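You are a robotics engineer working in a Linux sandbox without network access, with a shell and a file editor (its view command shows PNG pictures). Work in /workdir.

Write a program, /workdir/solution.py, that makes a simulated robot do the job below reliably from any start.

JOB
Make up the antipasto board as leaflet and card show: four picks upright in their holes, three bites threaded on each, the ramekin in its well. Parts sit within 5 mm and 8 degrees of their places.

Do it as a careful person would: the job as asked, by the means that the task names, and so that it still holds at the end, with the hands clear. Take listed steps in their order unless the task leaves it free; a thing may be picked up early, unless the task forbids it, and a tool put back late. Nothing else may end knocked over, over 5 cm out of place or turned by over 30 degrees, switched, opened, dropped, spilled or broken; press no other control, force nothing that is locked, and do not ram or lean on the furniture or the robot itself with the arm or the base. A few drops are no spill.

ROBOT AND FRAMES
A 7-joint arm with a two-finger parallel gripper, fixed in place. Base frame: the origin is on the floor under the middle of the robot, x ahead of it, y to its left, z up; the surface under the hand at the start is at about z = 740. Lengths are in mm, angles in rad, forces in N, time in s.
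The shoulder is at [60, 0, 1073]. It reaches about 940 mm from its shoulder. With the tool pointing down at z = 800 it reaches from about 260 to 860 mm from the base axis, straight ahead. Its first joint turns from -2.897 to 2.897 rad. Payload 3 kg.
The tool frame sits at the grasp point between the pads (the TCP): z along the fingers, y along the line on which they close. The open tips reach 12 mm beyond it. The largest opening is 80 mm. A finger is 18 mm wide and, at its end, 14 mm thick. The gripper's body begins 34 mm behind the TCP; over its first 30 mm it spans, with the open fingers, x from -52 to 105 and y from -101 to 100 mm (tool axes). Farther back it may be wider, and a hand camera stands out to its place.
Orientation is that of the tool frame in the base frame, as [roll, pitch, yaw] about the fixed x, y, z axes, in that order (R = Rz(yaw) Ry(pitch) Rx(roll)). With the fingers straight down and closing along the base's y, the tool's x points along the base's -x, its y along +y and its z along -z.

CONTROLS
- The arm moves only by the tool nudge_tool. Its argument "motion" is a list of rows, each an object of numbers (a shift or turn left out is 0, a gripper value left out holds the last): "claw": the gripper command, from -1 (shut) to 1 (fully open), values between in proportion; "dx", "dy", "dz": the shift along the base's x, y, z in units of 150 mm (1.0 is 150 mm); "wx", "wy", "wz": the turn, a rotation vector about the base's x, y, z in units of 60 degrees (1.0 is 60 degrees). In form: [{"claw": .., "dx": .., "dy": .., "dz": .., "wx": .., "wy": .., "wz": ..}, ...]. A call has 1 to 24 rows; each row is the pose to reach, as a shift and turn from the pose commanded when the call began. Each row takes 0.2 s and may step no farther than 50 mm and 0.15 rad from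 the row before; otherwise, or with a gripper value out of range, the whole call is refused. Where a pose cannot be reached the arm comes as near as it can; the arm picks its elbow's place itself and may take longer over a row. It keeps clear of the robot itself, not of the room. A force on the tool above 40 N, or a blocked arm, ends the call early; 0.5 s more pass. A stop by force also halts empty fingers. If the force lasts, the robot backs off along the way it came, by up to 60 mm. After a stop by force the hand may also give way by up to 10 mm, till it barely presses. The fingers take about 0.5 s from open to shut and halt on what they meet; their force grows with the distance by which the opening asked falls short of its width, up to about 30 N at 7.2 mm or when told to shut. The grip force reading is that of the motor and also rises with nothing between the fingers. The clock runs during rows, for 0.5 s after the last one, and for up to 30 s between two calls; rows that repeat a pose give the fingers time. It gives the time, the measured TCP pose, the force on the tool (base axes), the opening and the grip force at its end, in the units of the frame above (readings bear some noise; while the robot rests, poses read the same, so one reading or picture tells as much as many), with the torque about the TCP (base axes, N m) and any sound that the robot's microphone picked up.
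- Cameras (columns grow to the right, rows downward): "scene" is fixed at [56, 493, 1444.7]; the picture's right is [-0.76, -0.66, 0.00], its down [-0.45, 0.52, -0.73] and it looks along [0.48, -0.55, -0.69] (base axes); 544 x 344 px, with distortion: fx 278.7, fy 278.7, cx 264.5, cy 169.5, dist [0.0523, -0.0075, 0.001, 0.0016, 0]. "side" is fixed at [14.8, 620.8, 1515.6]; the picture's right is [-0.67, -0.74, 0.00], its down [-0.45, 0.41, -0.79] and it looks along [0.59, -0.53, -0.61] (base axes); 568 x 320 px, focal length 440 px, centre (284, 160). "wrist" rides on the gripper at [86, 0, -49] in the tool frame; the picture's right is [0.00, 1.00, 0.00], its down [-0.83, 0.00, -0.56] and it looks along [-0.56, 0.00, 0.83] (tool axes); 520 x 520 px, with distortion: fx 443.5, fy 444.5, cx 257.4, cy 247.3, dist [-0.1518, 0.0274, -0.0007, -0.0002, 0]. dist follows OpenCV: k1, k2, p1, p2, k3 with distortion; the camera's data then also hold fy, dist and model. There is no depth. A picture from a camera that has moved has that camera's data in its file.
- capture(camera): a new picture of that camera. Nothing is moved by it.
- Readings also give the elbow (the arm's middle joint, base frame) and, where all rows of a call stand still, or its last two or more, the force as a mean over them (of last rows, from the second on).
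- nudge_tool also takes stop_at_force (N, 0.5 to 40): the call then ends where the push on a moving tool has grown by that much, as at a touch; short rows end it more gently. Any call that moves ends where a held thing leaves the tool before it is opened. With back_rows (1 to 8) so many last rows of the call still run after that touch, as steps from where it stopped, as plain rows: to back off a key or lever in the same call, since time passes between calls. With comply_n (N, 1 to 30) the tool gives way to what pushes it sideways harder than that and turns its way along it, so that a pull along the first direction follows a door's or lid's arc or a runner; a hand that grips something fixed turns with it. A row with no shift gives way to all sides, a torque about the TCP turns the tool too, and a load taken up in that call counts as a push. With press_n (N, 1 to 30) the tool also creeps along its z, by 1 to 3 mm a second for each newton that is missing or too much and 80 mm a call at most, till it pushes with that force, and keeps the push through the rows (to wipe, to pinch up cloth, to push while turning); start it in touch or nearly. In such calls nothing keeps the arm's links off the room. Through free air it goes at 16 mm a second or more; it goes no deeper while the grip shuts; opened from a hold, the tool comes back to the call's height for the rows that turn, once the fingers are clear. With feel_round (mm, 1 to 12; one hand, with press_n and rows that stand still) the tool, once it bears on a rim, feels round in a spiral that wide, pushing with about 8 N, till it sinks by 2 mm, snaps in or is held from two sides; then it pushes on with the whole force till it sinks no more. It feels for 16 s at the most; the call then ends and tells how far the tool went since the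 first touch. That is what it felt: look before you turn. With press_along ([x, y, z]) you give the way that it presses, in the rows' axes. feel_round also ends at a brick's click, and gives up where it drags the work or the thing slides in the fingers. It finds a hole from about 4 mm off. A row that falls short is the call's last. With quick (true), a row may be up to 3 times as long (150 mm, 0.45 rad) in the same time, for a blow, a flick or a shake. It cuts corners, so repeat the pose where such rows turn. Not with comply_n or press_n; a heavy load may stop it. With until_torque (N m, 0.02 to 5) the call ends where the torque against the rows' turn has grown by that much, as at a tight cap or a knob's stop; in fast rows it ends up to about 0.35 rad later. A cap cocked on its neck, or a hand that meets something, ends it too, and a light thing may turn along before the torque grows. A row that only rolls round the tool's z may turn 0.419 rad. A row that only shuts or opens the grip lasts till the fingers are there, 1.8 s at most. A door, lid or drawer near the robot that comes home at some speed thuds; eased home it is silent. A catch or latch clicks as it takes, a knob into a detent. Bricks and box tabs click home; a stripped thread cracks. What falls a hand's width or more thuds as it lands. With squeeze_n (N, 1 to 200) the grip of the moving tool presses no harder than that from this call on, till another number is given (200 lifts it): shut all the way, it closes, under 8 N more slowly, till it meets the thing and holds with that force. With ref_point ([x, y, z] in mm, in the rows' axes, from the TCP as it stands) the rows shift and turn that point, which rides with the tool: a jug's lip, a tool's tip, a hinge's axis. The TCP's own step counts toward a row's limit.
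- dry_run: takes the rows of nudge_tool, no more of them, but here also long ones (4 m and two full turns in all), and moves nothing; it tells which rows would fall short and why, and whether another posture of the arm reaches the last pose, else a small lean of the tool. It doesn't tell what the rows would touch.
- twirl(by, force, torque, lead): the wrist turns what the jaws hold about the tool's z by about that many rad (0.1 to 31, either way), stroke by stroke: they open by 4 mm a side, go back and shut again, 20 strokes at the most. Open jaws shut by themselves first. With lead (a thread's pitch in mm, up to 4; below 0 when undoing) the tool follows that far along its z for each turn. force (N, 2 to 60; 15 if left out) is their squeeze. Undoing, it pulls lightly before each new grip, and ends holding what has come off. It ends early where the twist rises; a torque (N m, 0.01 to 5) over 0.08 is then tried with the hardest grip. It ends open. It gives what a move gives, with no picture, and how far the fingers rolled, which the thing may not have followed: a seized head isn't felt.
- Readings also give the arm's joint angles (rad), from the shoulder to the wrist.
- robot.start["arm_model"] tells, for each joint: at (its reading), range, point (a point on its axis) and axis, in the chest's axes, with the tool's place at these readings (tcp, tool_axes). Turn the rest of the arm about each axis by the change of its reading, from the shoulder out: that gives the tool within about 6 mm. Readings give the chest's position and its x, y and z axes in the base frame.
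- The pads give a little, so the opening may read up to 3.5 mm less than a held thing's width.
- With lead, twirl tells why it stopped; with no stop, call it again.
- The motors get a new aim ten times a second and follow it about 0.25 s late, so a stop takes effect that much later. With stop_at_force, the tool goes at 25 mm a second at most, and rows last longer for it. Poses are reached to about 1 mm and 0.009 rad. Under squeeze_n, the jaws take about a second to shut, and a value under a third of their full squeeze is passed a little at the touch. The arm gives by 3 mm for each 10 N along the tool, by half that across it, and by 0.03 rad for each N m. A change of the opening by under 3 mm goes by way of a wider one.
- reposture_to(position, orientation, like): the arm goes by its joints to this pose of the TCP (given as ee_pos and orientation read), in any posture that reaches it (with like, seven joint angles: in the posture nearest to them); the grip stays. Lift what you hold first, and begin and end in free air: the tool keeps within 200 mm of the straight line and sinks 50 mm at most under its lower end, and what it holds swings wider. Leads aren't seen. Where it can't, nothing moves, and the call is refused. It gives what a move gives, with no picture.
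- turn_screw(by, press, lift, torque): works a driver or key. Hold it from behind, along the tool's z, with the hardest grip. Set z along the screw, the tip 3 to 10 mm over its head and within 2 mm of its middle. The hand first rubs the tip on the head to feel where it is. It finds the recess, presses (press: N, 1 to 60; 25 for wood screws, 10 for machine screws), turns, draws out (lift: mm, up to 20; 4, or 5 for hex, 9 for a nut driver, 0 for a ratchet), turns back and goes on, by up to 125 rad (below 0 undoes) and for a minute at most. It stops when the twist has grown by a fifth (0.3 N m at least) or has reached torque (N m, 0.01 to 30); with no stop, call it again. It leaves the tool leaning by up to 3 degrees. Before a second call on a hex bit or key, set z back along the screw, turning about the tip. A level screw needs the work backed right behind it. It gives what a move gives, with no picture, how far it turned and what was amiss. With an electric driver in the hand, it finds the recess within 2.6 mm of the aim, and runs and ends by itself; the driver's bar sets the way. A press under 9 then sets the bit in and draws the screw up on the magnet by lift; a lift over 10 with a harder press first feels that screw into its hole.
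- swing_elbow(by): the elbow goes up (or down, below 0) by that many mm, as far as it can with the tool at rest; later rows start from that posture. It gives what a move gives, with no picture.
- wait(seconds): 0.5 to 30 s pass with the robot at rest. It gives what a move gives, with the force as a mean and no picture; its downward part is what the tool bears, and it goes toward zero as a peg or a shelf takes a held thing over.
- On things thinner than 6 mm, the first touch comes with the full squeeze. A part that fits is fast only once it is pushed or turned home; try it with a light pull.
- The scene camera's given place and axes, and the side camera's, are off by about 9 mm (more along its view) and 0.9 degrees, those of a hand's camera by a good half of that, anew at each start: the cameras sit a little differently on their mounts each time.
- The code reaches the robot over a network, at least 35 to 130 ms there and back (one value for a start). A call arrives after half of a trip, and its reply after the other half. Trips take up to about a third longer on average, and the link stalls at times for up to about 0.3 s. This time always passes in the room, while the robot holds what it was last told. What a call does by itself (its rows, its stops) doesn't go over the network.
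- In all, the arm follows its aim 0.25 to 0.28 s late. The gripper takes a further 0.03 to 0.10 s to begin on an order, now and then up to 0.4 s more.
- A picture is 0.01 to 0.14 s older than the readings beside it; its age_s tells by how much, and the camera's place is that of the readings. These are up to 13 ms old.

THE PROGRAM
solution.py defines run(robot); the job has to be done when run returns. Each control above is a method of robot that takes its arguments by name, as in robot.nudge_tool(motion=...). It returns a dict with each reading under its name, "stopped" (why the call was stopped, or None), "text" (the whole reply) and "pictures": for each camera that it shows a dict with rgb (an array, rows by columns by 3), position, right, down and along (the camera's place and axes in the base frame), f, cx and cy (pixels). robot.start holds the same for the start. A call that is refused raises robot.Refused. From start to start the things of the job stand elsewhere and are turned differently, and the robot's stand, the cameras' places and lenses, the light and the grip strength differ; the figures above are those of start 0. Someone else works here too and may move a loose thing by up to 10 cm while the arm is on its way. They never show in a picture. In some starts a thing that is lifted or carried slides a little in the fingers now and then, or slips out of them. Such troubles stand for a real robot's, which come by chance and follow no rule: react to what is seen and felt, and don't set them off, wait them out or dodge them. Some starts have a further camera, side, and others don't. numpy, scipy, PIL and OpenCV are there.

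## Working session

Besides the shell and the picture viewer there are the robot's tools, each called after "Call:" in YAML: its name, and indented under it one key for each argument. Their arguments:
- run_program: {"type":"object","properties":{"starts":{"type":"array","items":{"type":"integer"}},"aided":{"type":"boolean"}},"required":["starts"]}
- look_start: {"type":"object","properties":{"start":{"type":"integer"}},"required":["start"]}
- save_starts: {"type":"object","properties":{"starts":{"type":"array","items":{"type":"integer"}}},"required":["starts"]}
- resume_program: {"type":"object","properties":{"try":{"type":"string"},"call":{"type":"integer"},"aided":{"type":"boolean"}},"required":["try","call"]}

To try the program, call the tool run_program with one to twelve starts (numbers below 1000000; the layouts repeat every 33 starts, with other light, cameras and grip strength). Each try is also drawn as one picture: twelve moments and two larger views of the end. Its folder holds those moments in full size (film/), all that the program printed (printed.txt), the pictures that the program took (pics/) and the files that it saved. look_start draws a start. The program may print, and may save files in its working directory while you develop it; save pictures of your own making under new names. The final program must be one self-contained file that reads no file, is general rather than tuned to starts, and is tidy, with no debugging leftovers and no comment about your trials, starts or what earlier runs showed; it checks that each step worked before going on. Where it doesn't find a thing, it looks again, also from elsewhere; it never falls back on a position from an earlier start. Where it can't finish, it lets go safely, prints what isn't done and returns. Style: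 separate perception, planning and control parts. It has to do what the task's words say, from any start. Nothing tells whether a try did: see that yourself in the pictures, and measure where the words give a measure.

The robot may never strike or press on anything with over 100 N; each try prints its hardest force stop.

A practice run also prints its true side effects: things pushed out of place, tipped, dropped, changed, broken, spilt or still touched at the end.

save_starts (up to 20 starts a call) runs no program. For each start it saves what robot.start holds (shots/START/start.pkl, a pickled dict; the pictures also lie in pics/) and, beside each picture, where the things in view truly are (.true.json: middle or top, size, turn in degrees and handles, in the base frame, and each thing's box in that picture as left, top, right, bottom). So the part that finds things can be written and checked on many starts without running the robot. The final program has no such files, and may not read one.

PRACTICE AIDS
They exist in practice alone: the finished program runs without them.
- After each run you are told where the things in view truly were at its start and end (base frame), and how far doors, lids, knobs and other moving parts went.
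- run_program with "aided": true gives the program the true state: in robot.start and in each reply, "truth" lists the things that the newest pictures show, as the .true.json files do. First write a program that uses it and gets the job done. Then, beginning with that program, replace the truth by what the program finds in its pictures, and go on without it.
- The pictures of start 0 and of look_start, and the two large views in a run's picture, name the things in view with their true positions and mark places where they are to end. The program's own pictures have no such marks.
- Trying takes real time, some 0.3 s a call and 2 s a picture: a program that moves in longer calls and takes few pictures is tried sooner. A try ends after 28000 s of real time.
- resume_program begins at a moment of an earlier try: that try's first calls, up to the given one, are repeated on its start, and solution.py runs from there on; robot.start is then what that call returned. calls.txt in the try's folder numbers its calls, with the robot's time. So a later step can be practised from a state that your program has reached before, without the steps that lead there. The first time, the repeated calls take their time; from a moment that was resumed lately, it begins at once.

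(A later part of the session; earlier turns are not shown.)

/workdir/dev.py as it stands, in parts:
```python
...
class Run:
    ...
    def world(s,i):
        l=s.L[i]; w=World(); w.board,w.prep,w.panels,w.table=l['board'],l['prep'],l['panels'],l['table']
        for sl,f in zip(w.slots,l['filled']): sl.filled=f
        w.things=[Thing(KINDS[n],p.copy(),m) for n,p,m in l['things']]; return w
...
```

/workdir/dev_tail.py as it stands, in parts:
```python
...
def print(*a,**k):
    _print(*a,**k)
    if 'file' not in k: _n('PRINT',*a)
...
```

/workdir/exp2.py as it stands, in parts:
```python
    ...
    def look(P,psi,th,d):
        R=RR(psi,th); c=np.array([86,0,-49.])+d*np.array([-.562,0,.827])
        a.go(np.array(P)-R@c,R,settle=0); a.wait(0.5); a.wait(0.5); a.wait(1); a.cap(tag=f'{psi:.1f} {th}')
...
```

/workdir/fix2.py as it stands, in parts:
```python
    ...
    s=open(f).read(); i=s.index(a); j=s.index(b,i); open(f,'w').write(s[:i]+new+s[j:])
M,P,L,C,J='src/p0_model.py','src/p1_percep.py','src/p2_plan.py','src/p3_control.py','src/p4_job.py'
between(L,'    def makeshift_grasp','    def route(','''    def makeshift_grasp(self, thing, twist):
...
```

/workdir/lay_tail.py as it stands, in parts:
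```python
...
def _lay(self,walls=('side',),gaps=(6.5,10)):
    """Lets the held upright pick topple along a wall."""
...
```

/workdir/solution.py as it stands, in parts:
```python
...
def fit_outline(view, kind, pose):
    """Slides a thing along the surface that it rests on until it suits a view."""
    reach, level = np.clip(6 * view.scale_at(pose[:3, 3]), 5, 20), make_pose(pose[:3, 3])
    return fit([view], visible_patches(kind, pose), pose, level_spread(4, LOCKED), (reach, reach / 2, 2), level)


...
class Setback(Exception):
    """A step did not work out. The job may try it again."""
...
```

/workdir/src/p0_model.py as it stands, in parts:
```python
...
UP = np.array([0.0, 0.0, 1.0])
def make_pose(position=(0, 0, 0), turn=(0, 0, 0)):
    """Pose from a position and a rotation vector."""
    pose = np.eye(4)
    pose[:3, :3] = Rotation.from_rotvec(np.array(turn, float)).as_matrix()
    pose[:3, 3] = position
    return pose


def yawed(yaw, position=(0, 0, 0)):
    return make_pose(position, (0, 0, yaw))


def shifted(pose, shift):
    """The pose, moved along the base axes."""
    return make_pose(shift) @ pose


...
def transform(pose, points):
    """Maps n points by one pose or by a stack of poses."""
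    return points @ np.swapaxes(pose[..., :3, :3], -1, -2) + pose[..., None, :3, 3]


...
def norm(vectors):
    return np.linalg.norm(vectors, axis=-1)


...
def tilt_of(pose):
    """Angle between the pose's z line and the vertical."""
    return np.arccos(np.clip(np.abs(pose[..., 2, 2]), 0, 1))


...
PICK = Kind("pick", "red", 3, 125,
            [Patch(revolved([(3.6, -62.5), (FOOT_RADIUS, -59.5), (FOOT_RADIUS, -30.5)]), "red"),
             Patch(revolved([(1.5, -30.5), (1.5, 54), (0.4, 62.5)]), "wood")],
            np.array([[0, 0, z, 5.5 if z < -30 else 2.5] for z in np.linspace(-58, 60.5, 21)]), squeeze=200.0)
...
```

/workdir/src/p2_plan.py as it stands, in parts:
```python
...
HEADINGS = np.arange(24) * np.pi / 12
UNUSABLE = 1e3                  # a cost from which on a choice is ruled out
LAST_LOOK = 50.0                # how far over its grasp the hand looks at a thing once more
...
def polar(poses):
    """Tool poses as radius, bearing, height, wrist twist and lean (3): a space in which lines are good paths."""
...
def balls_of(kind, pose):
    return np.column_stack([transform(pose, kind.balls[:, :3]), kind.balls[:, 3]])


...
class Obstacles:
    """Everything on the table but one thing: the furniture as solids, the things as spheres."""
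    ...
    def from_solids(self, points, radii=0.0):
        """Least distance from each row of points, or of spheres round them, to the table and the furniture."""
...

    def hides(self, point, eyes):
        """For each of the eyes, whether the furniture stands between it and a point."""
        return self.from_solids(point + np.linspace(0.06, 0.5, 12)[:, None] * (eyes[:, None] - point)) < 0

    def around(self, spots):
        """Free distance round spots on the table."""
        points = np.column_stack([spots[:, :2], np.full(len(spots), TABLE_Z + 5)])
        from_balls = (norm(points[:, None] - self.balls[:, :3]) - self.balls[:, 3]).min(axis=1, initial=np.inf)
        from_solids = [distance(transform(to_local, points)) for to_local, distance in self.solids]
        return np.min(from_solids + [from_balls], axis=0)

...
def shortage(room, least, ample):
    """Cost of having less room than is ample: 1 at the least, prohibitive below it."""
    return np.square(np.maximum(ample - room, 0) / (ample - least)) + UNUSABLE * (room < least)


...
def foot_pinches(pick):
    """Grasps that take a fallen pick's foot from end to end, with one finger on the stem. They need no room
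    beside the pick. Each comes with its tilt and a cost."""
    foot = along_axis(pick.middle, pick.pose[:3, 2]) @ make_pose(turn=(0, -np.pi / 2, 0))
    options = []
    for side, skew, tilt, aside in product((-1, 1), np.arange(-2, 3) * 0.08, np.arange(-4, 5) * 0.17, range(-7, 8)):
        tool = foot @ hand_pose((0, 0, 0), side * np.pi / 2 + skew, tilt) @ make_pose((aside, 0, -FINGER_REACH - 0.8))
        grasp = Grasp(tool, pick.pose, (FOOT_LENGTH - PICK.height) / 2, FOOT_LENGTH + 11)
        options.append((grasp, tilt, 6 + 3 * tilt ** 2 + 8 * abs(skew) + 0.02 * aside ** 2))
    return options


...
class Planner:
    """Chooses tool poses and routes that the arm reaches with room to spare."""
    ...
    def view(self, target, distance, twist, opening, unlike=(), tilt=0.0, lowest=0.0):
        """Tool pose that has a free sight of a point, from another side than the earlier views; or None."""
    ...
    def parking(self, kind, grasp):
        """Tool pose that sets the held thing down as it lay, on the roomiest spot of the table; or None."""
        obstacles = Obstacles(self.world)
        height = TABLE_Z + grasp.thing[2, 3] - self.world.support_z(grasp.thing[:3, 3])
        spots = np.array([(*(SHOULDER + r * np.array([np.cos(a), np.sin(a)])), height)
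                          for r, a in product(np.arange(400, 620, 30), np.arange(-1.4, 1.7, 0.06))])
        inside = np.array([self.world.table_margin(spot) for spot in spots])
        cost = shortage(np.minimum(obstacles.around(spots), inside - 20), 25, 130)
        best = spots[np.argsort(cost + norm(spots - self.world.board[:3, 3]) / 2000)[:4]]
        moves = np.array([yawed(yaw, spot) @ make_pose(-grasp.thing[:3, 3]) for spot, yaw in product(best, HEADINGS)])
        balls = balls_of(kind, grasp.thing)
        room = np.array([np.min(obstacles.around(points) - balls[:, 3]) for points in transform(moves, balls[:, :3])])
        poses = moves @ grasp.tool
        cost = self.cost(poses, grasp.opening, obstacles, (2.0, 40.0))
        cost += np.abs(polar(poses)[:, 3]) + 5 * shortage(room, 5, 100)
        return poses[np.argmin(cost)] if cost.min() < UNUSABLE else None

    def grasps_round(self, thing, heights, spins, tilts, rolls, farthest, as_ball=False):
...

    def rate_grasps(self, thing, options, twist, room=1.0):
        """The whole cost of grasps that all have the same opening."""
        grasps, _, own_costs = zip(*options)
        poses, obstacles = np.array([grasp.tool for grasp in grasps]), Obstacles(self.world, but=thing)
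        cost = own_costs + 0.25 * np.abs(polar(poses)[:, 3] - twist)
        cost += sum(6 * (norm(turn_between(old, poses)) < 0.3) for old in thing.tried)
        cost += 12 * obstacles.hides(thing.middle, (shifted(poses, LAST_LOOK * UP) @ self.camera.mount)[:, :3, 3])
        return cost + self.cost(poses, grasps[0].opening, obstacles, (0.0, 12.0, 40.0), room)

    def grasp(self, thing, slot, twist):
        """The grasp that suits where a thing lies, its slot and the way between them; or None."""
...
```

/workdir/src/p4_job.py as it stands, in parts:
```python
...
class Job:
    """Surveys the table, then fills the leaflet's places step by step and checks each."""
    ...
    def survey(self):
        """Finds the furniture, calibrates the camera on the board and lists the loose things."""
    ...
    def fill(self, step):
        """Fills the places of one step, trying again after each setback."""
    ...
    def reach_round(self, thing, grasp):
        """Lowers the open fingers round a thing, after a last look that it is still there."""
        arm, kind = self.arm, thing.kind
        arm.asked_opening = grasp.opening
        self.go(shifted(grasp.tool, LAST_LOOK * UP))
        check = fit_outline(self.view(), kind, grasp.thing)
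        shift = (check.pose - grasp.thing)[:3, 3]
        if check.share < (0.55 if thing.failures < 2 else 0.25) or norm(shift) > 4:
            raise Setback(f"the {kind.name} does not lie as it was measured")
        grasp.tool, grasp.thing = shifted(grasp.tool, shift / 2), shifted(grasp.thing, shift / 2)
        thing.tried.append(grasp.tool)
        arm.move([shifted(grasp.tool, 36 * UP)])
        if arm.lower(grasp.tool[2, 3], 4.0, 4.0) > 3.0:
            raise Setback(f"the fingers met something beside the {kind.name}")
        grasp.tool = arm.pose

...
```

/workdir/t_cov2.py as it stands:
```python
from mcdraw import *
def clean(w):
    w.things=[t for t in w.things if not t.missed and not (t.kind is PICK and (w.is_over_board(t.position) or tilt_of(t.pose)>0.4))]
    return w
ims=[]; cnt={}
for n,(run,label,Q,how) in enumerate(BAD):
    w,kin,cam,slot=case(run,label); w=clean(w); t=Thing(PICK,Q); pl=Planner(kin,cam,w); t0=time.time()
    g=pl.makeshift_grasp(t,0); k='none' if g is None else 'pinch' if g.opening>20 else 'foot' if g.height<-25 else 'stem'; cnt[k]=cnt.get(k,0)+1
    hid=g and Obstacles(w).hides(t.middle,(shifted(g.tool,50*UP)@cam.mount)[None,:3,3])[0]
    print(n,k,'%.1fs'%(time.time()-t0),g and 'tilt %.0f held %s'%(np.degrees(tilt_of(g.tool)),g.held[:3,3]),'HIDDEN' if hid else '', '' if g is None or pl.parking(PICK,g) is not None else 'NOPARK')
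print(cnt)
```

```bash
cd /workdir && python3 - <<'EOF'
def sub(f,a,b,n=1):
    s=open(f).read(); assert s.count(a)==n,(f,a,s.count(a)); open(f,'w').write(s.replace(a,b))
M,P,J='src/p0_model.py','src/p2_plan.py','src/p4_job.py'
sub(P,'tilt, 6 + 3 * tilt ** 2 + 8 * abs(skew)','tilt, 15 + 3 * tilt ** 2 + 8 * abs(skew)')
sub(P,'''    def hides(self, point, eyes):
        """For each of the eyes, whether the furniture stands between it and a point."""
        return self.from_solids(point + np.linspace(0.06, 0.5, 12)[:, None] * (eyes[:, None] - point)) < 0

''','')
sub(P,'''        cost += 12 * obstacles.hides(thing.middle, (shifted(poses, LAST_LOOK * UP) @ self.camera.mount)[:, :3, 3])
''','''        cost += 8 * self.is_hidden(thing, poses)
''')
sub(P,'''    def rate_grasps(self''','''    def is_hidden(self, thing, poses):
        """For the tool poses of grasps, whether the furniture hides the thing from the last look."""
        sights = (shifted(poses, LAST_LOOK * UP) @ self.camera.mount)[:, None, :3, 3] - thing.middle
        return Obstacles(self.world).from_solids(thing.middle + np.linspace(0.06, 0.5, 12)[:, None] * sights) < 0

    def rate_grasps(self''')
sub(P,'''        best = spots[np.argsort(cost + norm(spots - self.world.board[:3, 3]) / 2000)[:4]]
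        moves = np.array([yawed(yaw, spot) @ make_pose(-grasp.thing[:3, 3]) for spot, yaw in product(best, HEADINGS)])
        balls = balls_of(kind, grasp.thing)
        room = np.array([np.min(obstacles.around(points) - balls[:, 3]) for points in transform(moves, balls[:, :3])])
        poses = moves @ grasp.tool
        cost = self.cost(poses, grasp.opening, obstacles, (2.0, 40.0))
        cost += np.abs(polar(poses)[:, 3]) + 5 * shortage(room, 5, 100)
        return poses[np.argmin(cost)] if cost.min() < UNUSABLE else None
''','''        ranked = spots[np.argsort(cost + norm(spots - self.world.board[:3, 3]) / 2000)]
        balls, to_origin = balls_of(kind, grasp.thing), make_pose(-grasp.thing[:3, 3])
        for few in np.split(ranked[:32], 8):
            moves = np.array([yawed(yaw, spot) for spot, yaw in product(few, HEADINGS)]) @ to_origin
            room = [np.min(obstacles.around(points) - balls[:, 3]) for points in transform(moves, balls[:, :3])]
            poses = moves @ grasp.tool
            cost = self.cost(poses, grasp.opening, obstacles, (2.0, 40.0))
            cost += np.abs(polar(poses)[:, 3]) + 5 * shortage(np.array(room), 5, 100)
            if cost.min() < UNUSABLE:
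                return poses[np.argmin(cost)]
        return None
''')
sub(J,'''        check = fit_outline(self.view(), kind, grasp.thing)
        shift = (check.pose - grasp.thing)[:3, 3]
        if check.share < (0.55 if thing.failures < 2 else 0.25) or norm(shift) > 4:
            raise Setback(f"the {kind.name} does not lie as it was measured")
        grasp.tool, grasp.thing = shifted(grasp.tool, shift / 2), shifted(grasp.thing, shift / 2)
''','''        if not self.planner.is_hidden(thing, grasp.tool[None])[0]:
            check = fit_outline(self.view(), kind, grasp.thing)
            shift = (check.pose - grasp.thing)[:3, 3]
            if check.share < (0.55 if thing.failures < 2 else 0.25) or norm(shift) > 4:
                raise Setback(f"the {kind.name} does not lie as it was measured")
            grasp.tool, grasp.thing = shifted(grasp.tool, shift / 2), shifted(grasp.thing, shift / 2)
''')
sub('t_cov2.py',"Obstacles(w).hides(t.middle,(shifted(g.tool,50*UP)@cam.mount)[None,:3,3])[0]","pl.is_hidden(t,g.tool[None])[0]")
EOF
python3 t_cov2.py | grep -E "HIDDEN|NOPARK|none|\{"
cat > test_tail6.py <<'EOF'

_hover=Job.hover; _seen=set()
def _hover2(self,slot):
    if slot.label not in _seen:
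        _seen.add(slot.label)
        raise Setback('TEST laid: %s'%_lay(self,('side','side','end','stand'),(6,9)))
    return _hover(self,slot)
_mk=Planner.makeshift_grasp
def _mk2(self,thing,twist):
    g=_mk(self,thing,twist); room=np.min(Obstacles(self.world,but=thing).around(balls_of(PICK,thing.pose)[:,:3]))
    print('  makeshift:','none' if g is None else 'pinch' if g.opening>20 else 'foot' if g.height<-25 else 'stem','room %.0f'%room,'tilt %.0f'%np.degrees(tilt_of(thing.pose)))
    return g
def _run_picks(self):
    self.survey(); self.fill(self.world.steps[0]); self.world.steps=self.world.steps[:1]
Job.hover=_hover2; Job.run=_run_picks; Planner.makeshift_grasp=_mk2; Job.SETBACKS_PER_STEP=22
EOF
cat src/p*.py lay_tail.py test_tail6.py dev_tail.py > solution.py && python3 -m py_compile solution.py
```

```text
3 none 2.3s None  
10 none 1.9s None  
14 none 2.8s None  
16 none 3.0s None  
19 pinch 1.2s tilt 19 held [  5.  -46.5  12.8] HIDDEN 
21 pinch 1.2s tilt 10 held [  4.  -46.5  12.8] HIDDEN 
27 none 2.5s None  
39 none 2.7s None  
53 none 2.6s None  
55 none 2.9s None  
56 none 2.7s None  
64 pinch 1.2s tilt 10 held [  3.  -46.5  12.8] HIDDEN 
{'foot': 16, 'pinch': 38, 'none': 9, 'stem': 3}
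```

Call:
run_program:
  starts: [112,84,86,88,90,92]
  aided: true

```text
start 112: the program ran to its end; ended at 90 s after 39 calls; force stops 0; side effects: none; picture: runs/037_start112/film.png
truly, at the start (base frame, mm): antipasto board middle [602.0, 71.0, 756.0], turned -177.0 degrees; cocktail pick middle [683.0, 360.0, 812.0], turned -99.0 degrees; cocktail pick middle [677.0, 321.0, 812.0], turned -99.0 degrees; cocktail pick middle [670.0, 281.0, 812.0], turned -99.0 degrees; cocktail pick middle [664.0, 242.0, 812.0], turned -99.0 degrees; olive ramekin middle [446.0, 276.0, 757.0], turned 95.0 degrees; mozzarella ball middle [664.0, -49.0, 752.0], turned 56.0 degrees; cherry tomato middle [707.0, -266.0, 762.0], turned -49.0 degrees; green olive middle [608.0, -300.0, 762.0], turned 52.0 degrees; salami chunk middle [652.0, -374.0, 748.0], turned -100.0 degrees; cheese cube middle [734.0, -197.0, 760.0], turned -105.0 degrees; green olive middle [817.0, -190.0, 752.0], turned -134.0 degrees; mozzarella ball middle [838.0, -103.0, 752.0], turned 60.0 degrees; cherry tomato middle [500.0, -249.0, 752.0], turned -39.0 degrees; green olive middle [465.0, -106.0, 752.0], turned 73.0 degrees; salami chunk middle [763.0, -101.0, 758.0], turned -43.0 degrees
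truly, at the end (base frame, mm): antipasto board middle [602.0, 71.0, 756.0], turned -177.0 degrees; cocktail pick middle [683.0, 360.0, 812.0], turned -99.0 degrees; cocktail pick middle [677.0, 321.0, 812.0], turned -99.0 degrees; cocktail pick middle [670.0, 281.0, 812.0], turned -99.0 degrees; cocktail pick middle [694.0, 5.0, 745.0], turned -82.0 degrees; olive ramekin middle [446.0, 276.0, 757.0], turned 95.0 degrees; mozzarella ball middle [664.0, -49.0, 752.0], turned 56.0 degrees; cherry tomato middle [707.0, -266.0, 762.0], turned -49.0 degrees; green olive middle [608.0, -300.0, 762.0], turned 52.0 degrees; salami chunk middle [652.0, -374.0, 748.0], turned -100.0 degrees; cheese cube middle [734.0, -197.0, 760.0], turned -105.0 degrees; green olive middle [817.0, -190.0, 752.0], turned -134.0 degrees; mozzarella ball middle [838.0, -103.0, 752.0], turned 60.0 degrees; cherry tomato middle [500.0, -249.0, 752.0], turned -39.0 degrees; green olive middle [465.0, -106.0, 752.0], turned 73.0 degrees; salami chunk middle [763.0, -101.0, 758.0], turned -43.0 degrees
Giving up: 'NoneType' object is not subscriptable
Not done: pick 1, pick 2, pick 3, pick 4, mozzarella on pick 1, salami on pick 2, mozzarella on pick 3, salami on pick 4, tomato on pick 1, cheese on pick 2, tomato on pick 3, cheese on pick 4, olive on pick 1, olive on pick 2, olive on pick 3, olive on pick 4, ramekin in its well

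start 84: the program ran to its end; ended at 103 s after 46 calls; force stops 0; side effects: none; picture: runs/037_start84/film.png
truly, at the start (base frame, mm): antipasto board middle [515.0, 232.0, 756.0], turned 8.0 degrees; cocktail pick middle [553.0, 470.0, 812.0], turned -66.0 degrees; cocktail pick middle [570.0, 433.0, 812.0], turned -66.0 degrees; cocktail pick middle [586.0, 397.0, 812.0], turned -66.0 degrees; cocktail pick middle [602.0, 360.0, 812.0], turned -66.0 degrees; olive ramekin middle [704.0, 419.0, 757.0], turned 135.0 degrees; mozzarella ball middle [704.0, -333.0, 752.0], turned -126.0 degrees; cherry tomato middle [420.0, -52.0, 752.0], turned 90.0 degrees; green olive middle [755.0, -271.0, 752.0], turned -145.0 degrees; salami chunk middle [645.0, 29.0, 748.0], turned 79.0 degrees; cheese cube middle [586.0, -105.0, 760.0], turned -4.0 degrees; green olive middle [670.0, -115.0, 762.0], turned 69.0 degrees; mozzarella ball middle [393.0, -228.0, 752.0], turned -148.0 degrees; cherry tomato middle [548.0, 18.0, 752.0], turned -139.0 degrees; green olive middle [696.0, 93.0, 752.0], turned -59.0 degrees; salami chunk middle [717.0, 166.0, 748.0], turned 178.0 degrees
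truly, at the end (base frame, mm): antipasto board middle [515.0, 232.0, 756.0], turned 8.0 degrees; cocktail pick middle [553.0, 470.0, 812.0], turned -66.0 degrees; cocktail pick middle [570.0, 433.0, 812.0], turned -66.0 degrees; cocktail pick middle [586.0, 397.0, 812.0], turned -66.0 degrees; cocktail pick middle [695.0, 231.0, 745.0], turned 180.0 degrees; olive ramekin middle [704.0, 419.0, 757.0], turned 135.0 degrees; mozzarella ball middle [704.0, -333.0, 752.0], turned -126.0 degrees; cherry tomato middle [420.0, -52.0, 752.0], turned 90.0 degrees; green olive middle [755.0, -271.0, 752.0], turned -145.0 degrees; salami chunk middle [645.0, 29.0, 748.0], turned 79.0 degrees; cheese cube middle [586.0, -105.0, 760.0], turned -4.0 degrees; green olive middle [670.0, -115.0, 762.0], turned 69.0 degrees; mozzarella ball middle [393.0, -228.0, 752.0], turned -148.0 degrees; cherry tomato middle [548.0, 18.0, 752.0], turned -139.0 degrees; green olive middle [696.0, 93.0, 752.0], turned -59.0 degrees; salami chunk middle [717.0, 166.0, 748.0], turned 178.0 degrees
Giving up: 'NoneType' object is not subscriptable
Not done: pick 1, pick 2, pick 3, pick 4, mozzarella on pick 1, salami on pick 2, mozzarella on pick 3, salami on pick 4, tomato on pick 1, cheese on pick 2, tomato on pick 3, cheese on pick 4, olive on pick 1, olive on pick 2, olive on pick 3, olive on pick 4, ramekin in its well

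start 86: the program ran to its end; ended at 101 s after 43 calls; force stops 0; side effects: none; picture: runs/037_start86/film.png
truly, at the start (base frame, mm): antipasto board middle [319.0, 434.0, 756.0], turned -165.0 degrees; cocktail pick middle [207.0, 787.0, 812.0], turned -18.0 degrees; cocktail pick middle [245.0, 774.0, 812.0], turned -18.0 degrees; cocktail pick middle [283.0, 762.0, 812.0], turned -18.0 degrees; cocktail pick middle [321.0, 750.0, 812.0], turned -18.0 degrees; olive ramekin middle [420.0, 678.0, 757.0], turned -43.0 degrees; mozzarella ball middle [496.0, 568.0, 752.0], turned 123.0 degrees; cherry tomato middle [756.0, 310.0, 762.0], turned -2.0 degrees; green olive middle [542.0, 323.0, 762.0], turned 128.0 degrees; salami chunk middle [433.0, 250.0, 748.0], turned -77.0 degrees; cheese cube middle [702.0, 402.0, 755.0], turned 169.0 degrees; green olive middle [532.0, 193.0, 752.0], turned -74.0 degrees; mozzarella ball middle [764.0, 178.0, 752.0], turned 79.0 degrees; cherry tomato middle [595.0, 202.0, 752.0], turned 28.0 degrees; green olive middle [646.0, 293.0, 762.0], turned -36.0 degrees; salami chunk middle [653.0, 81.0, 748.0], turned -52.0 degrees
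truly, at the end (base frame, mm): antipasto board middle [319.0, 434.0, 756.0], turned -165.0 degrees; cocktail pick middle [467.0, 521.0, 745.0], turned 19.0 degrees; cocktail pick middle [245.0, 775.0, 812.0], turned -18.0 degrees; cocktail pick middle [283.0, 762.0, 812.0], turned -18.0 degrees; cocktail pick middle [321.0, 750.0, 812.0], turned -18.0 degrees; olive ramekin middle [420.0, 678.0, 757.0], turned -43.0 degrees; mozzarella ball middle [496.0, 568.0, 752.0], turned 123.0 degrees; cherry tomato middle [756.0, 310.0, 762.0], turned -2.0 degrees; green olive middle [542.0, 323.0, 762.0], turned 128.0 degrees; salami chunk middle [433.0, 250.0, 748.0], turned -77.0 degrees; cheese cube middle [702.0, 402.0, 755.0], turned 169.0 degrees; green olive middle [532.0, 193.0, 752.0], turned -74.0 degrees; mozzarella ball middle [764.0, 178.0, 752.0], turned 79.0 degrees; cherry tomato middle [595.0, 202.0, 752.0], turned 28.0 degrees; green olive middle [646.0, 293.0, 762.0], turned -36.0 degrees; salami chunk middle [653.0, 81.0, 748.0], turned -52.0 degrees
Giving up: 'NoneType' object is not subscriptable
Not done: pick 1, pick 2, pick 3, pick 4, mozzarella on pick 1, salami on pick 2, mozzarella on pick 3, salami on pick 4, tomato on pick 1, cheese on pick 2, tomato on pick 3, cheese on pick 4, olive on pick 1, olive on pick 2, olive on pick 3, olive on pick 4, ramekin in its well

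start 88: the program ran to its end; ended at 93 s after 42 calls; force stops 0; side effects: none; picture: runs/037_start88/film.png
truly, at the start (base frame, mm): antipasto board middle [554.0, 263.0, 756.0], turned 94.0 degrees; cocktail pick middle [499.0, 585.0, 812.0], turned -110.0 degrees; cocktail pick middle [485.0, 547.0, 812.0], turned -110.0 degrees; cocktail pick middle [471.0, 510.0, 812.0], turned -110.0 degrees; cocktail pick middle [457.0, 472.0, 812.0], turned -110.0 degrees; olive ramekin middle [630.0, 504.0, 757.0], turned 170.0 degrees; mozzarella ball middle [612.0, -93.0, 762.0], turned 118.0 degrees; cherry tomato middle [689.0, 303.0, 752.0], turned -113.0 degrees; green olive middle [687.0, 150.0, 752.0], turned -96.0 degrees; salami chunk middle [470.0, -15.0, 748.0], turned -29.0 degrees; cheese cube middle [831.0, 22.0, 750.0], turned -175.0 degrees; green olive middle [710.0, 95.0, 752.0], turned 154.0 degrees; mozzarella ball middle [577.0, -150.0, 762.0], turned 89.0 degrees; cherry tomato middle [711.0, 201.0, 752.0], turned -175.0 degrees; green olive middle [566.0, -237.0, 752.0], turned 56.0 degrees; salami chunk middle [728.0, -147.0, 754.0], turned -52.0 degrees
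truly, at the end (base frame, mm): antipasto board middle [554.0, 263.0, 756.0], turned 94.0 degrees; cocktail pick middle [499.0, 585.0, 812.0], turned -110.0 degrees; cocktail pick middle [485.0, 547.0, 812.0], turned -110.0 degrees; cocktail pick middle [471.0, 510.0, 812.0], turned -110.0 degrees; cocktail pick middle [467.0, 289.0, 745.0], turned 16.0 degrees; olive ramekin middle [630.0, 504.0, 757.0], turned 170.0 degrees; mozzarella ball middle [612.0, -93.0, 762.0], turned 118.0 degrees; cherry tomato middle [689.0, 303.0, 752.0], turned -113.0 degrees; green olive middle [687.0, 150.0, 752.0], turned -96.0 degrees; salami chunk middle [470.0, -15.0, 748.0], turned -29.0 degrees; cheese cube middle [831.0, 22.0, 750.0], turned -175.0 degrees; green olive middle [710.0, 95.0, 752.0], turned 154.0 degrees; mozzarella ball middle [577.0, -150.0, 762.0], turned 89.0 degrees; cherry tomato middle [711.0, 201.0, 752.0], turned -175.0 degrees; green olive middle [566.0, -237.0, 752.0], turned 56.0 degrees; salami chunk middle [728.0, -147.0, 754.0], turned -52.0 degrees
Giving up: 'NoneType' object is not subscriptable
Not done: pick 1, pick 2, pick 3, pick 4, mozzarella on pick 1, salami on pick 2, mozzarella on pick 3, salami on pick 4, tomato on pick 1, cheese on pick 2, tomato on pick 3, cheese on pick 4, olive on pick 1, olive on pick 2, olive on pick 3, olive on pick 4, ramekin in its well

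start 90: the program ran to its end; ended at 103 s after 42 calls; force stops 0; side effects: none; picture: runs/037_start90/film.png
truly, at the start (base frame, mm): antipasto board middle [513.0, 173.0, 756.0], turned 12.0 degrees; cocktail pick middle [502.0, 456.0, 812.0], turned -63.0 degrees; cocktail pick middle [520.0, 420.0, 812.0], turned -63.0 degrees; cocktail pick middle [539.0, 384.0, 812.0], turned -63.0 degrees; cocktail pick middle [557.0, 349.0, 812.0], turned -63.0 degrees; olive ramekin middle [661.0, 380.0, 757.0], turned -139.0 degrees; mozzarella ball middle [743.0, -27.0, 752.0], turned 92.0 degrees; cherry tomato middle [684.0, -32.0, 752.0], turned -150.0 degrees; green olive middle [751.0, -391.0, 752.0], turned 154.0 degrees; salami chunk middle [778.0, -237.0, 748.0], turned 38.0 degrees; cheese cube middle [688.0, -104.0, 760.0], turned -93.0 degrees; green olive middle [533.0, -180.0, 762.0], turned 155.0 degrees; mozzarella ball middle [632.0, -35.0, 752.0], turned -25.0 degrees; cherry tomato middle [501.0, -376.0, 752.0], turned 175.0 degrees; green olive middle [494.0, -90.0, 752.0], turned 45.0 degrees; salami chunk middle [663.0, -431.0, 748.0], turned -2.0 degrees
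truly, at the end (base frame, mm): antipasto board middle [513.0, 173.0, 756.0], turned 12.0 degrees; cocktail pick middle [502.0, 456.0, 812.0], turned -63.0 degrees; cocktail pick middle [520.0, 420.0, 812.0], turned -63.0 degrees; cocktail pick middle [652.0, 115.0, 745.0], turned -85.0 degrees; cocktail pick middle [557.0, 349.0, 812.0], turned -63.0 degrees; olive ramekin middle [661.0, 380.0, 757.0], turned -139.0 degrees; mozzarella ball middle [743.0, -27.0, 752.0], turned 92.0 degrees; cherry tomato middle [684.0, -32.0, 752.0], turned -150.0 degrees; green olive middle [751.0, -391.0, 752.0], turned 154.0 degrees; salami chunk middle [778.0, -237.0, 748.0], turned 38.0 degrees; cheese cube middle [688.0, -104.0, 760.0], turned -93.0 degrees; green olive middle [533.0, -180.0, 762.0], turned 155.0 degrees; mozzarella ball middle [632.0, -35.0, 752.0], turned -25.0 degrees; cherry tomato middle [501.0, -376.0, 752.0], turned 175.0 degrees; green olive middle [494.0, -90.0, 752.0], turned 45.0 degrees; cheese cube middle [714.0, -177.0, 760.0], turned -98.0 degrees
Giving up: 'NoneType' object is not subscriptable
Not done: pick 1, pick 2, pick 3, pick 4, mozzarella on pick 1, salami on pick 2, mozzarella on pick 3, salami on pick 4, tomato on pick 1, cheese on pick 2, tomato on pick 3, cheese on pick 4, olive on pick 1, olive on pick 2, olive on pick 3, olive on pick 4, ramekin in its well

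start 92: the program ran to its end; ended at 102 s after 47 calls; force stops 0; side effects: none; picture: runs/037_start92/film.png
truly, at the start (base frame, mm): antipasto board middle [552.0, 166.0, 756.0], turned 175.0 degrees; cocktail pick middle [502.0, 461.0, 812.0], turned -100.0 degrees; cocktail pick middle [495.0, 421.0, 812.0], turned -100.0 degrees; cocktail pick middle [488.0, 382.0, 812.0], turned -100.0 degrees; cocktail pick middle [482.0, 343.0, 812.0], turned -100.0 degrees; olive ramekin middle [682.0, 411.0, 757.0], turned 88.0 degrees; mozzarella ball middle [421.0, -58.0, 752.0], turned 158.0 degrees; cherry tomato middle [761.0, -197.0, 752.0], turned -59.0 degrees; green olive middle [659.0, -20.0, 752.0], turned -47.0 degrees; salami chunk middle [561.0, 52.0, 748.0], turned 10.0 degrees; cheese cube middle [366.0, -85.0, 750.0], turned 18.0 degrees; green olive middle [595.0, 3.0, 752.0], turned 129.0 degrees; mozzarella ball middle [774.0, -271.0, 752.0], turned -129.0 degrees; cherry tomato middle [707.0, -384.0, 752.0], turned -119.0 degrees; green olive middle [667.0, 24.0, 752.0], turned -84.0 degrees; salami chunk middle [514.0, -269.0, 753.0], turned 47.0 degrees
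truly, at the end (base frame, mm): antipasto board middle [552.0, 166.0, 756.0], turned 175.0 degrees; cocktail pick middle [502.0, 461.0, 812.0], turned -100.0 degrees; cocktail pick middle [495.0, 421.0, 812.0], turned -100.0 degrees; cocktail pick middle [488.0, 382.0, 812.0], turned -100.0 degrees; cocktail pick middle [724.0, 104.0, 745.0], turned -13.0 degrees; olive ramekin middle [682.0, 411.0, 757.0], turned 88.0 degrees; mozzarella ball middle [421.0, -58.0, 752.0], turned 158.0 degrees; cherry tomato middle [761.0, -197.0, 752.0], turned -59.0 degrees; green olive middle [659.0, -20.0, 752.0], turned -47.0 degrees; salami chunk middle [561.0, 52.0, 748.0], turned 10.0 degrees; cheese cube middle [366.0, -85.0, 750.0], turned 18.0 degrees; green olive middle [595.0, 3.0, 752.0], turned 129.0 degrees; mozzarella ball middle [774.0, -271.0, 752.0], turned -129.0 degrees; cherry tomato middle [707.0, -384.0, 752.0], turned -119.0 degrees; green olive middle [667.0, 24.0, 752.0], turned -84.0 degrees; salami chunk middle [514.0, -269.0, 753.0], turned 47.0 degrees
Giving up: 'NoneType' object is not subscriptable
Not done: pick 1, pick 2, pick 3, pick 4, mozzarella on pick 1, salami on pick 2, mozzarella on pick 3, salami on pick 4, tomato on pick 1, cheese on pick 2, tomato on pick 3, cheese on pick 4, olive on pick 1, olive on pick 2, olive on pick 3, olive on pick 4, ramekin in its well
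```

```bash
cd /workdir && sed -i 's/Job\.hover/Job.put_in/g' test_tail6.py && cat src/p*.py lay_tail.py test_tail6.py dev_tail.py > solution.py && python3 -m py_compile solution.py
```

```text
(no output)
```

Call:
run_program:
  starts: [112,84,86,88,90,92]
  aided: true

```text
start 112: the program ran to its end; ended at 1115 s after 729 calls; force stops 0; side effects: none; picture: runs/038_start112/film.png
truly, at the start (base frame, mm): antipasto board middle [602.0, 71.0, 756.0], turned -177.0 degrees; cocktail pick middle [683.0, 360.0, 812.0], turned -99.0 degrees; cocktail pick middle [677.0, 321.0, 812.0], turned -99.0 degrees; cocktail pick middle [670.0, 281.0, 812.0], turned -99.0 degrees; cocktail pick middle [664.0, 242.0, 812.0], turned -99.0 degrees; olive ramekin middle [446.0, 276.0, 757.0], turned 95.0 degrees; mozzarella ball middle [664.0, -49.0, 752.0], turned 56.0 degrees; cherry tomato middle [707.0, -266.0, 762.0], turned -49.0 degrees; green olive middle [608.0, -300.0, 762.0], turned 52.0 degrees; salami chunk middle [652.0, -374.0, 748.0], turned -100.0 degrees; cheese cube middle [734.0, -197.0, 760.0], turned -105.0 degrees; green olive middle [817.0, -190.0, 752.0], turned -134.0 degrees; mozzarella ball middle [838.0, -103.0, 752.0], turned 60.0 degrees; cherry tomato middle [500.0, -249.0, 752.0], turned -39.0 degrees; green olive middle [465.0, -106.0, 752.0], turned 73.0 degrees; salami chunk middle [763.0, -101.0, 758.0], turned -43.0 degrees
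truly, at the end (base frame, mm): antipasto board middle [602.0, 71.0, 756.0], turned -177.0 degrees; cocktail pick middle [668.0, 74.0, 816.0], turned 86.0 degrees; cocktail pick middle [699.0, 268.0, 745.0], turned 171.0 degrees; cocktail pick middle [726.0, 77.0, 816.0], turned 161.0 degrees; cocktail pick middle [611.0, 71.0, 816.0], turned 116.0 degrees; olive ramekin middle [446.0, 276.0, 757.0], turned 95.0 degrees; mozzarella ball middle [664.0, -49.0, 752.0], turned 56.0 degrees; cherry tomato middle [707.0, -266.0, 762.0], turned -49.0 degrees; green olive middle [608.0, -300.0, 762.0], turned 52.0 degrees; salami chunk middle [652.0, -374.0, 748.0], turned -100.0 degrees; cheese cube middle [734.0, -197.0, 760.0], turned -105.0 degrees; green olive middle [817.0, -190.0, 752.0], turned -134.0 degrees; mozzarella ball middle [838.0, -103.0, 752.0], turned 60.0 degrees; cherry tomato middle [500.0, -249.0, 752.0], turned -39.0 degrees; green olive middle [465.0, -106.0, 752.0], turned 73.0 degrees; salami chunk middle [763.0, -101.0, 758.0], turned -43.0 degrees
pick 1: TEST laid: side gap 8.1 at [636. 141. 743.]
pick 2: TEST laid: stand gap 6.2 at [701. 202. 743.]
  makeshift: pinch room 27 tilt 90
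pick 3: the pick does not lie as it was measured
pick 3: TEST laid: stand gap 6.7 at [696. 248. 743.]
pick 3: the pick is not where it was
  makeshift: pinch room 15 tilt 90
next part: the arm was stopped on its way (stopped in row 11: the held thing left the tool; the commanded pose is now the measured one)
next part: cannot find it on the table
next part: cannot find it on the table
next part: cannot find it on the table
next part: cannot find it on the table
next part: cannot find it on the table
next part: cannot find it on the table
next part: cannot find it on the table
next part: cannot find it on the table
next part: cannot find it on the table
next part: cannot find it on the table
next part: cannot find it on the table
next part: cannot find it on the table
next part: cannot find it on the table
next part: cannot find it on the table
next part: cannot find it on the table
Giving up: too many setbacks in one step
Not done: pick 4, mozzarella on pick 1, salami on pick 2, mozzarella on pick 3, salami on pick 4, tomato on pick 1, cheese on pick 2, tomato on pick 3, cheese on pick 4, olive on pick 1, olive on pick 2, olive on pick 3, olive on pick 4, ramekin in its well

start 84: the program ran to its end; ended at 701 s after 315 calls; force stops 0; side effects: none; picture: runs/038_start84/film.png
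truly, at the start (base frame, mm): antipasto board middle [515.0, 232.0, 756.0], turned 8.0 degrees; cocktail pick middle [553.0, 470.0, 812.0], turned -66.0 degrees; cocktail pick middle [570.0, 433.0, 812.0], turned -66.0 degrees; cocktail pick middle [586.0, 397.0, 812.0], turned -66.0 degrees; cocktail pick middle [602.0, 360.0, 812.0], turned -66.0 degrees; olive ramekin middle [704.0, 419.0, 757.0], turned 135.0 degrees; mozzarella ball middle [704.0, -333.0, 752.0], turned -126.0 degrees; cherry tomato middle [420.0, -52.0, 752.0], turned 90.0 degrees; green olive middle [755.0, -271.0, 752.0], turned -145.0 degrees; salami chunk middle [645.0, 29.0, 748.0], turned 79.0 degrees; cheese cube middle [586.0, -105.0, 760.0], turned -4.0 degrees; green olive middle [670.0, -115.0, 762.0], turned 69.0 degrees; mozzarella ball middle [393.0, -228.0, 752.0], turned -148.0 degrees; cherry tomato middle [548.0, 18.0, 752.0], turned -139.0 degrees; green olive middle [696.0, 93.0, 752.0], turned -59.0 degrees; salami chunk middle [717.0, 166.0, 748.0], turned 178.0 degrees
truly, at the end (base frame, mm): antipasto board middle [515.0, 232.0, 756.0], turned 8.0 degrees; cocktail pick middle [448.0, 223.0, 816.0], turned -154.0 degrees; cocktail pick middle [506.0, 230.0, 816.0], turned -28.0 degrees; cocktail pick middle [391.0, 215.0, 816.0], turned -136.0 degrees; cocktail pick middle [563.0, 238.0, 816.0], turned -53.0 degrees; olive ramekin middle [704.0, 419.0, 757.0], turned 135.0 degrees; mozzarella ball middle [704.0, -333.0, 752.0], turned -126.0 degrees; cherry tomato middle [420.0, -52.0, 752.0], turned 90.0 degrees; green olive middle [755.0, -271.0, 752.0], turned -145.0 degrees; salami chunk middle [645.0, 29.0, 748.0], turned 79.0 degrees; cheese cube middle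 [586.0, -105.0, 760.0], turned -4.0 degrees; green olive middle [670.0, -115.0, 762.0], turned 69.0 degrees; mozzarella ball middle [393.0, -228.0, 752.0], turned -148.0 degrees; cherry tomato middle [548.0, 18.0, 752.0], turned -139.0 degrees; green olive middle [696.0, 93.0, 752.0], turned -59.0 degrees; salami chunk middle [717.0, 166.0, 748.0], turned 178.0 degrees
pick 1: TEST laid: end gap 7.0 at [676. 281. 743.]
pick 2: TEST laid: side gap 8.9 at [496. 160. 743.]
pick 3: the fingers shut to 0.0 mm, which is not a pick
pick 3: TEST laid: stand gap 7.4 at [578. 339. 743.]
  makeshift: pinch room 3 tilt 90
pick 4: the pick is not where it was
  makeshift: pinch room 7 tilt 90
pick 4: TEST laid: side gap 7.4 at [567. 307. 743.]
  makeshift: pinch room 3 tilt 90
The board is made up.

start 86: the program ran to its end; ended at 958 s after 409 calls; force stops 0; side effects: none; picture: runs/038_start86/film.png
truly, at the start (base frame, mm): antipasto board middle [319.0, 434.0, 756.0], turned -165.0 degrees; cocktail pick middle [207.0, 787.0, 812.0], turned -18.0 degrees; cocktail pick middle [245.0, 774.0, 812.0], turned -18.0 degrees; cocktail pick middle [283.0, 762.0, 812.0], turned -18.0 degrees; cocktail pick middle [321.0, 750.0, 812.0], turned -18.0 degrees; olive ramekin middle [420.0, 678.0, 757.0], turned -43.0 degrees; mozzarella ball middle [496.0, 568.0, 752.0], turned 123.0 degrees; cherry tomato middle [756.0, 310.0, 762.0], turned -2.0 degrees; green olive middle [542.0, 323.0, 762.0], turned 128.0 degrees; salami chunk middle [433.0, 250.0, 748.0], turned -77.0 degrees; cheese cube middle [702.0, 402.0, 755.0], turned 169.0 degrees; green olive middle [532.0, 193.0, 752.0], turned -74.0 degrees; mozzarella ball middle [764.0, 178.0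, 752.0], turned 79.0 degrees; cherry tomato middle [595.0, 202.0, 752.0], turned 28.0 degrees; green olive middle [646.0, 293.0, 762.0], turned -36.0 degrees; salami chunk middle [653.0, 81.0, 748.0], turned -52.0 degrees
truly, at the end (base frame, mm): antipasto board middle [319.0, 434.0, 756.0], turned -165.0 degrees; cocktail pick middle [271.0, 422.0, 816.0], turned 32.0 degrees; cocktail pick middle [440.0, 466.0, 816.0], turned -25.0 degrees; cocktail pick middle [384.0, 451.0, 816.0], turned 79.0 degrees; cocktail pick middle [328.0, 437.0, 816.0], turned -36.0 degrees; olive ramekin middle [420.0, 678.0, 757.0], turned -43.0 degrees; mozzarella ball middle [496.0, 568.0, 752.0], turned 123.0 degrees; cherry tomato middle [756.0, 310.0, 762.0], turned -2.0 degrees; green olive middle [542.0, 323.0, 762.0], turned 128.0 degrees; salami chunk middle [433.0, 250.0, 748.0], turned -77.0 degrees; cheese cube middle [702.0, 402.0, 755.0], turned 169.0 degrees; green olive middle [532.0, 193.0, 752.0], turned -74.0 degrees; mozzarella ball middle [764.0, 178.0, 752.0], turned 79.0 degrees; cherry tomato middle [595.0, 202.0, 752.0], turned 28.0 degrees; green olive middle [646.0, 293.0, 762.0], turned -36.0 degrees; salami chunk middle [653.0, 81.0, 748.0], turned -52.0 degrees
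pick 1: TEST laid: side gap 8.8 at [304. 359. 743.]
pick 2: TEST laid: end gap 8.2 at [145. 433. 743.]
  makeshift: pinch room 9 tilt 90
next part: the arm was stopped on its way (stopped in row 13: the held thing left the tool; the commanded pose is now the measured one)
  makeshift: pinch room 25 tilt 90
  makeshift: stem room 5 tilt 89
pick 3: found no free route
pick 3: TEST laid: end gap 8.2 at [164. 364. 743.]
pick 3: the arm fell short of its pose
next part: the arm fell short of its pose
  makeshift: stem room 2 tilt 90
pick 4: the fingers shut to 0.0 mm, which is not a pick
  makeshift: stem room 38 tilt 90
next part: the arm was stopped on its way (stopped in row 8: the held thing left the tool; the commanded pose is now the measured one)
  makeshift: stem room 46 tilt 90
pick 4: TEST laid: side gap 6.6 at [328. 367. 743.]
pick 4: the pick is not where it was
  makeshift: pinch room 11 tilt 90
The board is made up.

start 88: the program ran to its end; ended at 1097 s after 712 calls; force stops 0; side effects: none; picture: runs/038_start88/film.png
truly, at the start (base frame, mm): antipasto board middle [554.0, 263.0, 756.0], turned 94.0 degrees; cocktail pick middle [499.0, 585.0, 812.0], turned -110.0 degrees; cocktail pick middle [485.0, 547.0, 812.0], turned -110.0 degrees; cocktail pick middle [471.0, 510.0, 812.0], turned -110.0 degrees; cocktail pick middle [457.0, 472.0, 812.0], turned -110.0 degrees; olive ramekin middle [630.0, 504.0, 757.0], turned 170.0 degrees; mozzarella ball middle [612.0, -93.0, 762.0], turned 118.0 degrees; cherry tomato middle [689.0, 303.0, 752.0], turned -113.0 degrees; green olive middle [687.0, 150.0, 752.0], turned -96.0 degrees; salami chunk middle [470.0, -15.0, 748.0], turned -29.0 degrees; cheese cube middle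 [831.0, 22.0, 750.0], turned -175.0 degrees; green olive middle [710.0, 95.0, 752.0], turned 154.0 degrees; mozzarella ball middle [577.0, -150.0, 762.0], turned 89.0 degrees; cherry tomato middle [711.0, 201.0, 752.0], turned -175.0 degrees; green olive middle [566.0, -237.0, 752.0], turned 56.0 degrees; salami chunk middle [728.0, -147.0, 754.0], turned -52.0 degrees
truly, at the end (base frame, mm): antipasto board middle [554.0, 263.0, 756.0], turned 94.0 degrees; cocktail pick middle [559.0, 196.0, 816.0], turned -138.0 degrees; cocktail pick middle [564.0, 138.0, 816.0], turned 158.0 degrees; cocktail pick middle [619.0, 346.0, 745.0], turned -1.0 degrees; cocktail pick middle [555.0, 254.0, 816.0], turned -70.0 degrees; olive ramekin middle [630.0, 504.0, 757.0], turned 170.0 degrees; mozzarella ball middle [612.0, -93.0, 762.0], turned 118.0 degrees; cherry tomato middle [689.0, 303.0, 752.0], turned -113.0 degrees; green olive middle [687.0, 150.0, 752.0], turned -96.0 degrees; salami chunk middle [470.0, -15.0, 748.0], turned -29.0 degrees; cheese cube middle [831.0, 22.0, 750.0], turned -175.0 degrees; green olive middle [710.0, 95.0, 752.0], turned 154.0 degrees; mozzarella ball middle [577.0, -150.0, 762.0], turned 89.0 degrees; cherry tomato middle [711.0, 201.0, 752.0], turned -175.0 degrees; green olive middle [566.0, -237.0, 752.0], turned 56.0 degrees; salami chunk middle [728.0, -147.0, 754.0], turned -52.0 degrees
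pick 1: TEST laid: side gap 6.5 at [489. 242. 743.]
pick 2: TEST laid: side gap 8.1 at [621. 277. 743.]
  makeshift: pinch room 2 tilt 89
pick 3: TEST laid: side gap 7.2 at [489. 227. 743.]
  makeshift: pinch room 6 tilt 90
  makeshift: pinch room 88 tilt 90
pick 3: the pick is not where it was
pick 3: the pick is not where it was
next part: cannot find it on the table
next part: cannot find it on the table
next part: cannot find it on the table
next part: cannot find it on the table
next part: cannot find it on the table
next part: cannot find it on the table
pick 4: the pick is not where it was
next part: cannot find it on the table
next part: cannot find it on the table
next part: cannot find it on the table
next part: cannot find it on the table
next part: cannot find it on the table
next part: cannot find it on the table
next part: cannot find it on the table
next part: cannot find it on the table
Giving up: too many setbacks in one step
Not done: pick 4, mozzarella on pick 1, salami on pick 2, mozzarella on pick 3, salami on pick 4, tomato on pick 1, cheese on pick 2, tomato on pick 3, cheese on pick 4, olive on pick 1, olive on pick 2, olive on pick 3, olive on pick 4, ramekin in its well

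start 90: the program ran to its end; ended at 1039 s after 429 calls; force stops 0; side effects: none; picture: runs/038_start90/film.png
truly, at the start (base frame, mm): antipasto board middle [513.0, 173.0, 756.0], turned 12.0 degrees; cocktail pick middle [502.0, 456.0, 812.0], turned -63.0 degrees; cocktail pick middle [520.0, 420.0, 812.0], turned -63.0 degrees; cocktail pick middle [539.0, 384.0, 812.0], turned -63.0 degrees; cocktail pick middle [557.0, 349.0, 812.0], turned -63.0 degrees; olive ramekin middle [661.0, 380.0, 757.0], turned -139.0 degrees; mozzarella ball middle [743.0, -27.0, 752.0], turned 92.0 degrees; cherry tomato middle [684.0, -32.0, 752.0], turned -150.0 degrees; green olive middle [751.0, -391.0, 752.0], turned 154.0 degrees; salami chunk middle [778.0, -237.0, 748.0], turned 38.0 degrees; cheese cube middle [688.0, -104.0, 760.0], turned -93.0 degrees; green olive middle [533.0, -180.0, 762.0], turned 155.0 degrees; mozzarella ball middle [632.0, -35.0, 752.0], turned -25.0 degrees; cherry tomato middle [501.0, -376.0, 752.0], turned 175.0 degrees; green olive middle [494.0, -90.0, 752.0], turned 45.0 degrees; salami chunk middle [663.0, -431.0, 748.0], turned -2.0 degrees
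truly, at the end (base frame, mm): antipasto board middle [513.0, 173.0, 756.0], turned 12.0 degrees; cocktail pick middle [448.0, 159.0, 816.0], turned 1.0 degrees; cocktail pick middle [561.0, 182.0, 816.0], turned -161.0 degrees; cocktail pick middle [504.0, 171.0, 816.0], turned 18.0 degrees; cocktail pick middle [391.0, 147.0, 816.0], turned -141.0 degrees; olive ramekin middle [661.0, 380.0, 757.0], turned -139.0 degrees; mozzarella ball middle [743.0, -27.0, 752.0], turned 92.0 degrees; cherry tomato middle [684.0, -32.0, 752.0], turned -150.0 degrees; green olive middle [751.0, -391.0, 752.0], turned 154.0 degrees; salami chunk middle [778.0, -237.0, 748.0], turned 38.0 degrees; cheese cube middle [688.0, -104.0, 760.0], turned -93.0 degrees; green olive middle [533.0, -180.0, 762.0], turned 155.0 degrees; mozzarella ball middle [632.0, -35.0, 752.0], turned -25.0 degrees; cherry tomato middle [501.0, -376.0, 752.0], turned 175.0 degrees; green olive middle [494.0, -90.0, 752.0], turned 45.0 degrees; cheese cube middle [714.0, -177.0, 760.0], turned -98.0 degrees
pick 1: TEST laid: side gap 7.4 at [451. 229. 743.]
pick 2: TEST laid: side gap 7.9 at [459.  92. 743.]
  makeshift: pinch room 8 tilt 90
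pick 3: the pick does not lie as it was measured
  makeshift: pinch room 17 tilt 90
pick 3: TEST laid: side gap 6.6 at [548. 248. 743.]
pick 3: the pick is not where it was
pick 3: the pick is not where it was
  makeshift: pinch room -5 tilt 90
  makeshift: none room -5 tilt 90
pick 3: found no grasp for the pick
  makeshift: pinch room 14 tilt 90
pick 3: the pick does not lie as it was measured
  makeshift: none room -5 tilt 90
pick 4: found no grasp for the pick
  makeshift: pinch room 14 tilt 89
pick 4: the pick does not lie as it was measured
  makeshift: none room -5 tilt 90
pick 4: found no grasp for the pick
  makeshift: pinch room 14 tilt 90
pick 4: TEST laid: stand gap 6.7 at [525. 343. 743.]
  makeshift: pinch room 15 tilt 90
  makeshift: foot room 80 tilt 90
The board is made up.

start 92: the program ran to its end; ended at 1054 s after 482 calls; force stops 0; side effects: none; picture: runs/038_start92/film.png
truly, at the start (base frame, mm): antipasto board middle [552.0, 166.0, 756.0], turned 175.0 degrees; cocktail pick middle [502.0, 461.0, 812.0], turned -100.0 degrees; cocktail pick middle [495.0, 421.0, 812.0], turned -100.0 degrees; cocktail pick middle [488.0, 382.0, 812.0], turned -100.0 degrees; cocktail pick middle [482.0, 343.0, 812.0], turned -100.0 degrees; olive ramekin middle [682.0, 411.0, 757.0], turned 88.0 degrees; mozzarella ball middle [421.0, -58.0, 752.0], turned 158.0 degrees; cherry tomato middle [761.0, -197.0, 752.0], turned -59.0 degrees; green olive middle [659.0, -20.0, 752.0], turned -47.0 degrees; salami chunk middle [561.0, 52.0, 748.0], turned 10.0 degrees; cheese cube middle [366.0, -85.0, 750.0], turned 18.0 degrees; green olive middle [595.0, 3.0, 752.0], turned 129.0 degrees; mozzarella ball middle [774.0,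 -271.0, 752.0], turned -129.0 degrees; cherry tomato middle [707.0, -384.0, 752.0], turned -119.0 degrees; green olive middle [667.0, 24.0, 752.0], turned -84.0 degrees; salami chunk middle [514.0, -269.0, 753.0], turned 47.0 degrees
truly, at the end (base frame, mm): antipasto board middle [552.0, 166.0, 756.0], turned 175.0 degrees; cocktail pick middle [619.0, 160.0, 816.0], turned 121.0 degrees; cocktail pick middle [676.0, 156.0, 816.0], turned 53.0 degrees; cocktail pick middle [502.0, 170.0, 816.0], turned 41.0 degrees; cocktail pick middle [560.0, 166.0, 816.0], turned -169.0 degrees; olive ramekin middle [682.0, 411.0, 757.0], turned 88.0 degrees; mozzarella ball middle [421.0, -58.0, 752.0], turned 158.0 degrees; cherry tomato middle [761.0, -197.0, 752.0], turned -59.0 degrees; green olive middle [659.0, -20.0, 752.0], turned -47.0 degrees; salami chunk middle [561.0, 52.0, 748.0], turned 10.0 degrees; cheese cube middle [366.0, -85.0, 750.0], turned 18.0 degrees; green olive middle [595.0, 3.0, 752.0], turned 129.0 degrees; mozzarella ball middle [774.0, -271.0, 752.0], turned -129.0 degrees; cherry tomato middle [707.0, -384.0, 752.0], turned -119.0 degrees; green olive middle [667.0, 24.0, 752.0], turned -84.0 degrees; salami chunk middle [514.0, -269.0, 753.0], turned 47.0 degrees
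pick 1: TEST laid: side gap 7.9 at [445. 106. 743.]
pick 2: TEST laid: stand gap 8.3 at [533. 455. 743.]
  makeshift: pinch room 4 tilt 89
pick 3: the pick does not lie as it was measured
  makeshift: pinch room 4 tilt 90
pick 3: TEST laid: side gap 8.3 at [585. 232. 743.]
  makeshift: pinch room 8 tilt 90
pick 4: the pick is not where it was
pick 4: the pick is not where it was
  makeshift: pinch room 3 tilt 88
pick 4: TEST laid: stand gap 7.2 at [453. 362. 743.]
  makeshift: pinch room 2 tilt 90
  makeshift: stem room 98 tilt 90
pick 4: the fingers shut to 0.6 mm, which is not a pick
  makeshift: foot room 98 tilt 90
  makeshift: foot room 97 tilt 90
The board is made up.
```

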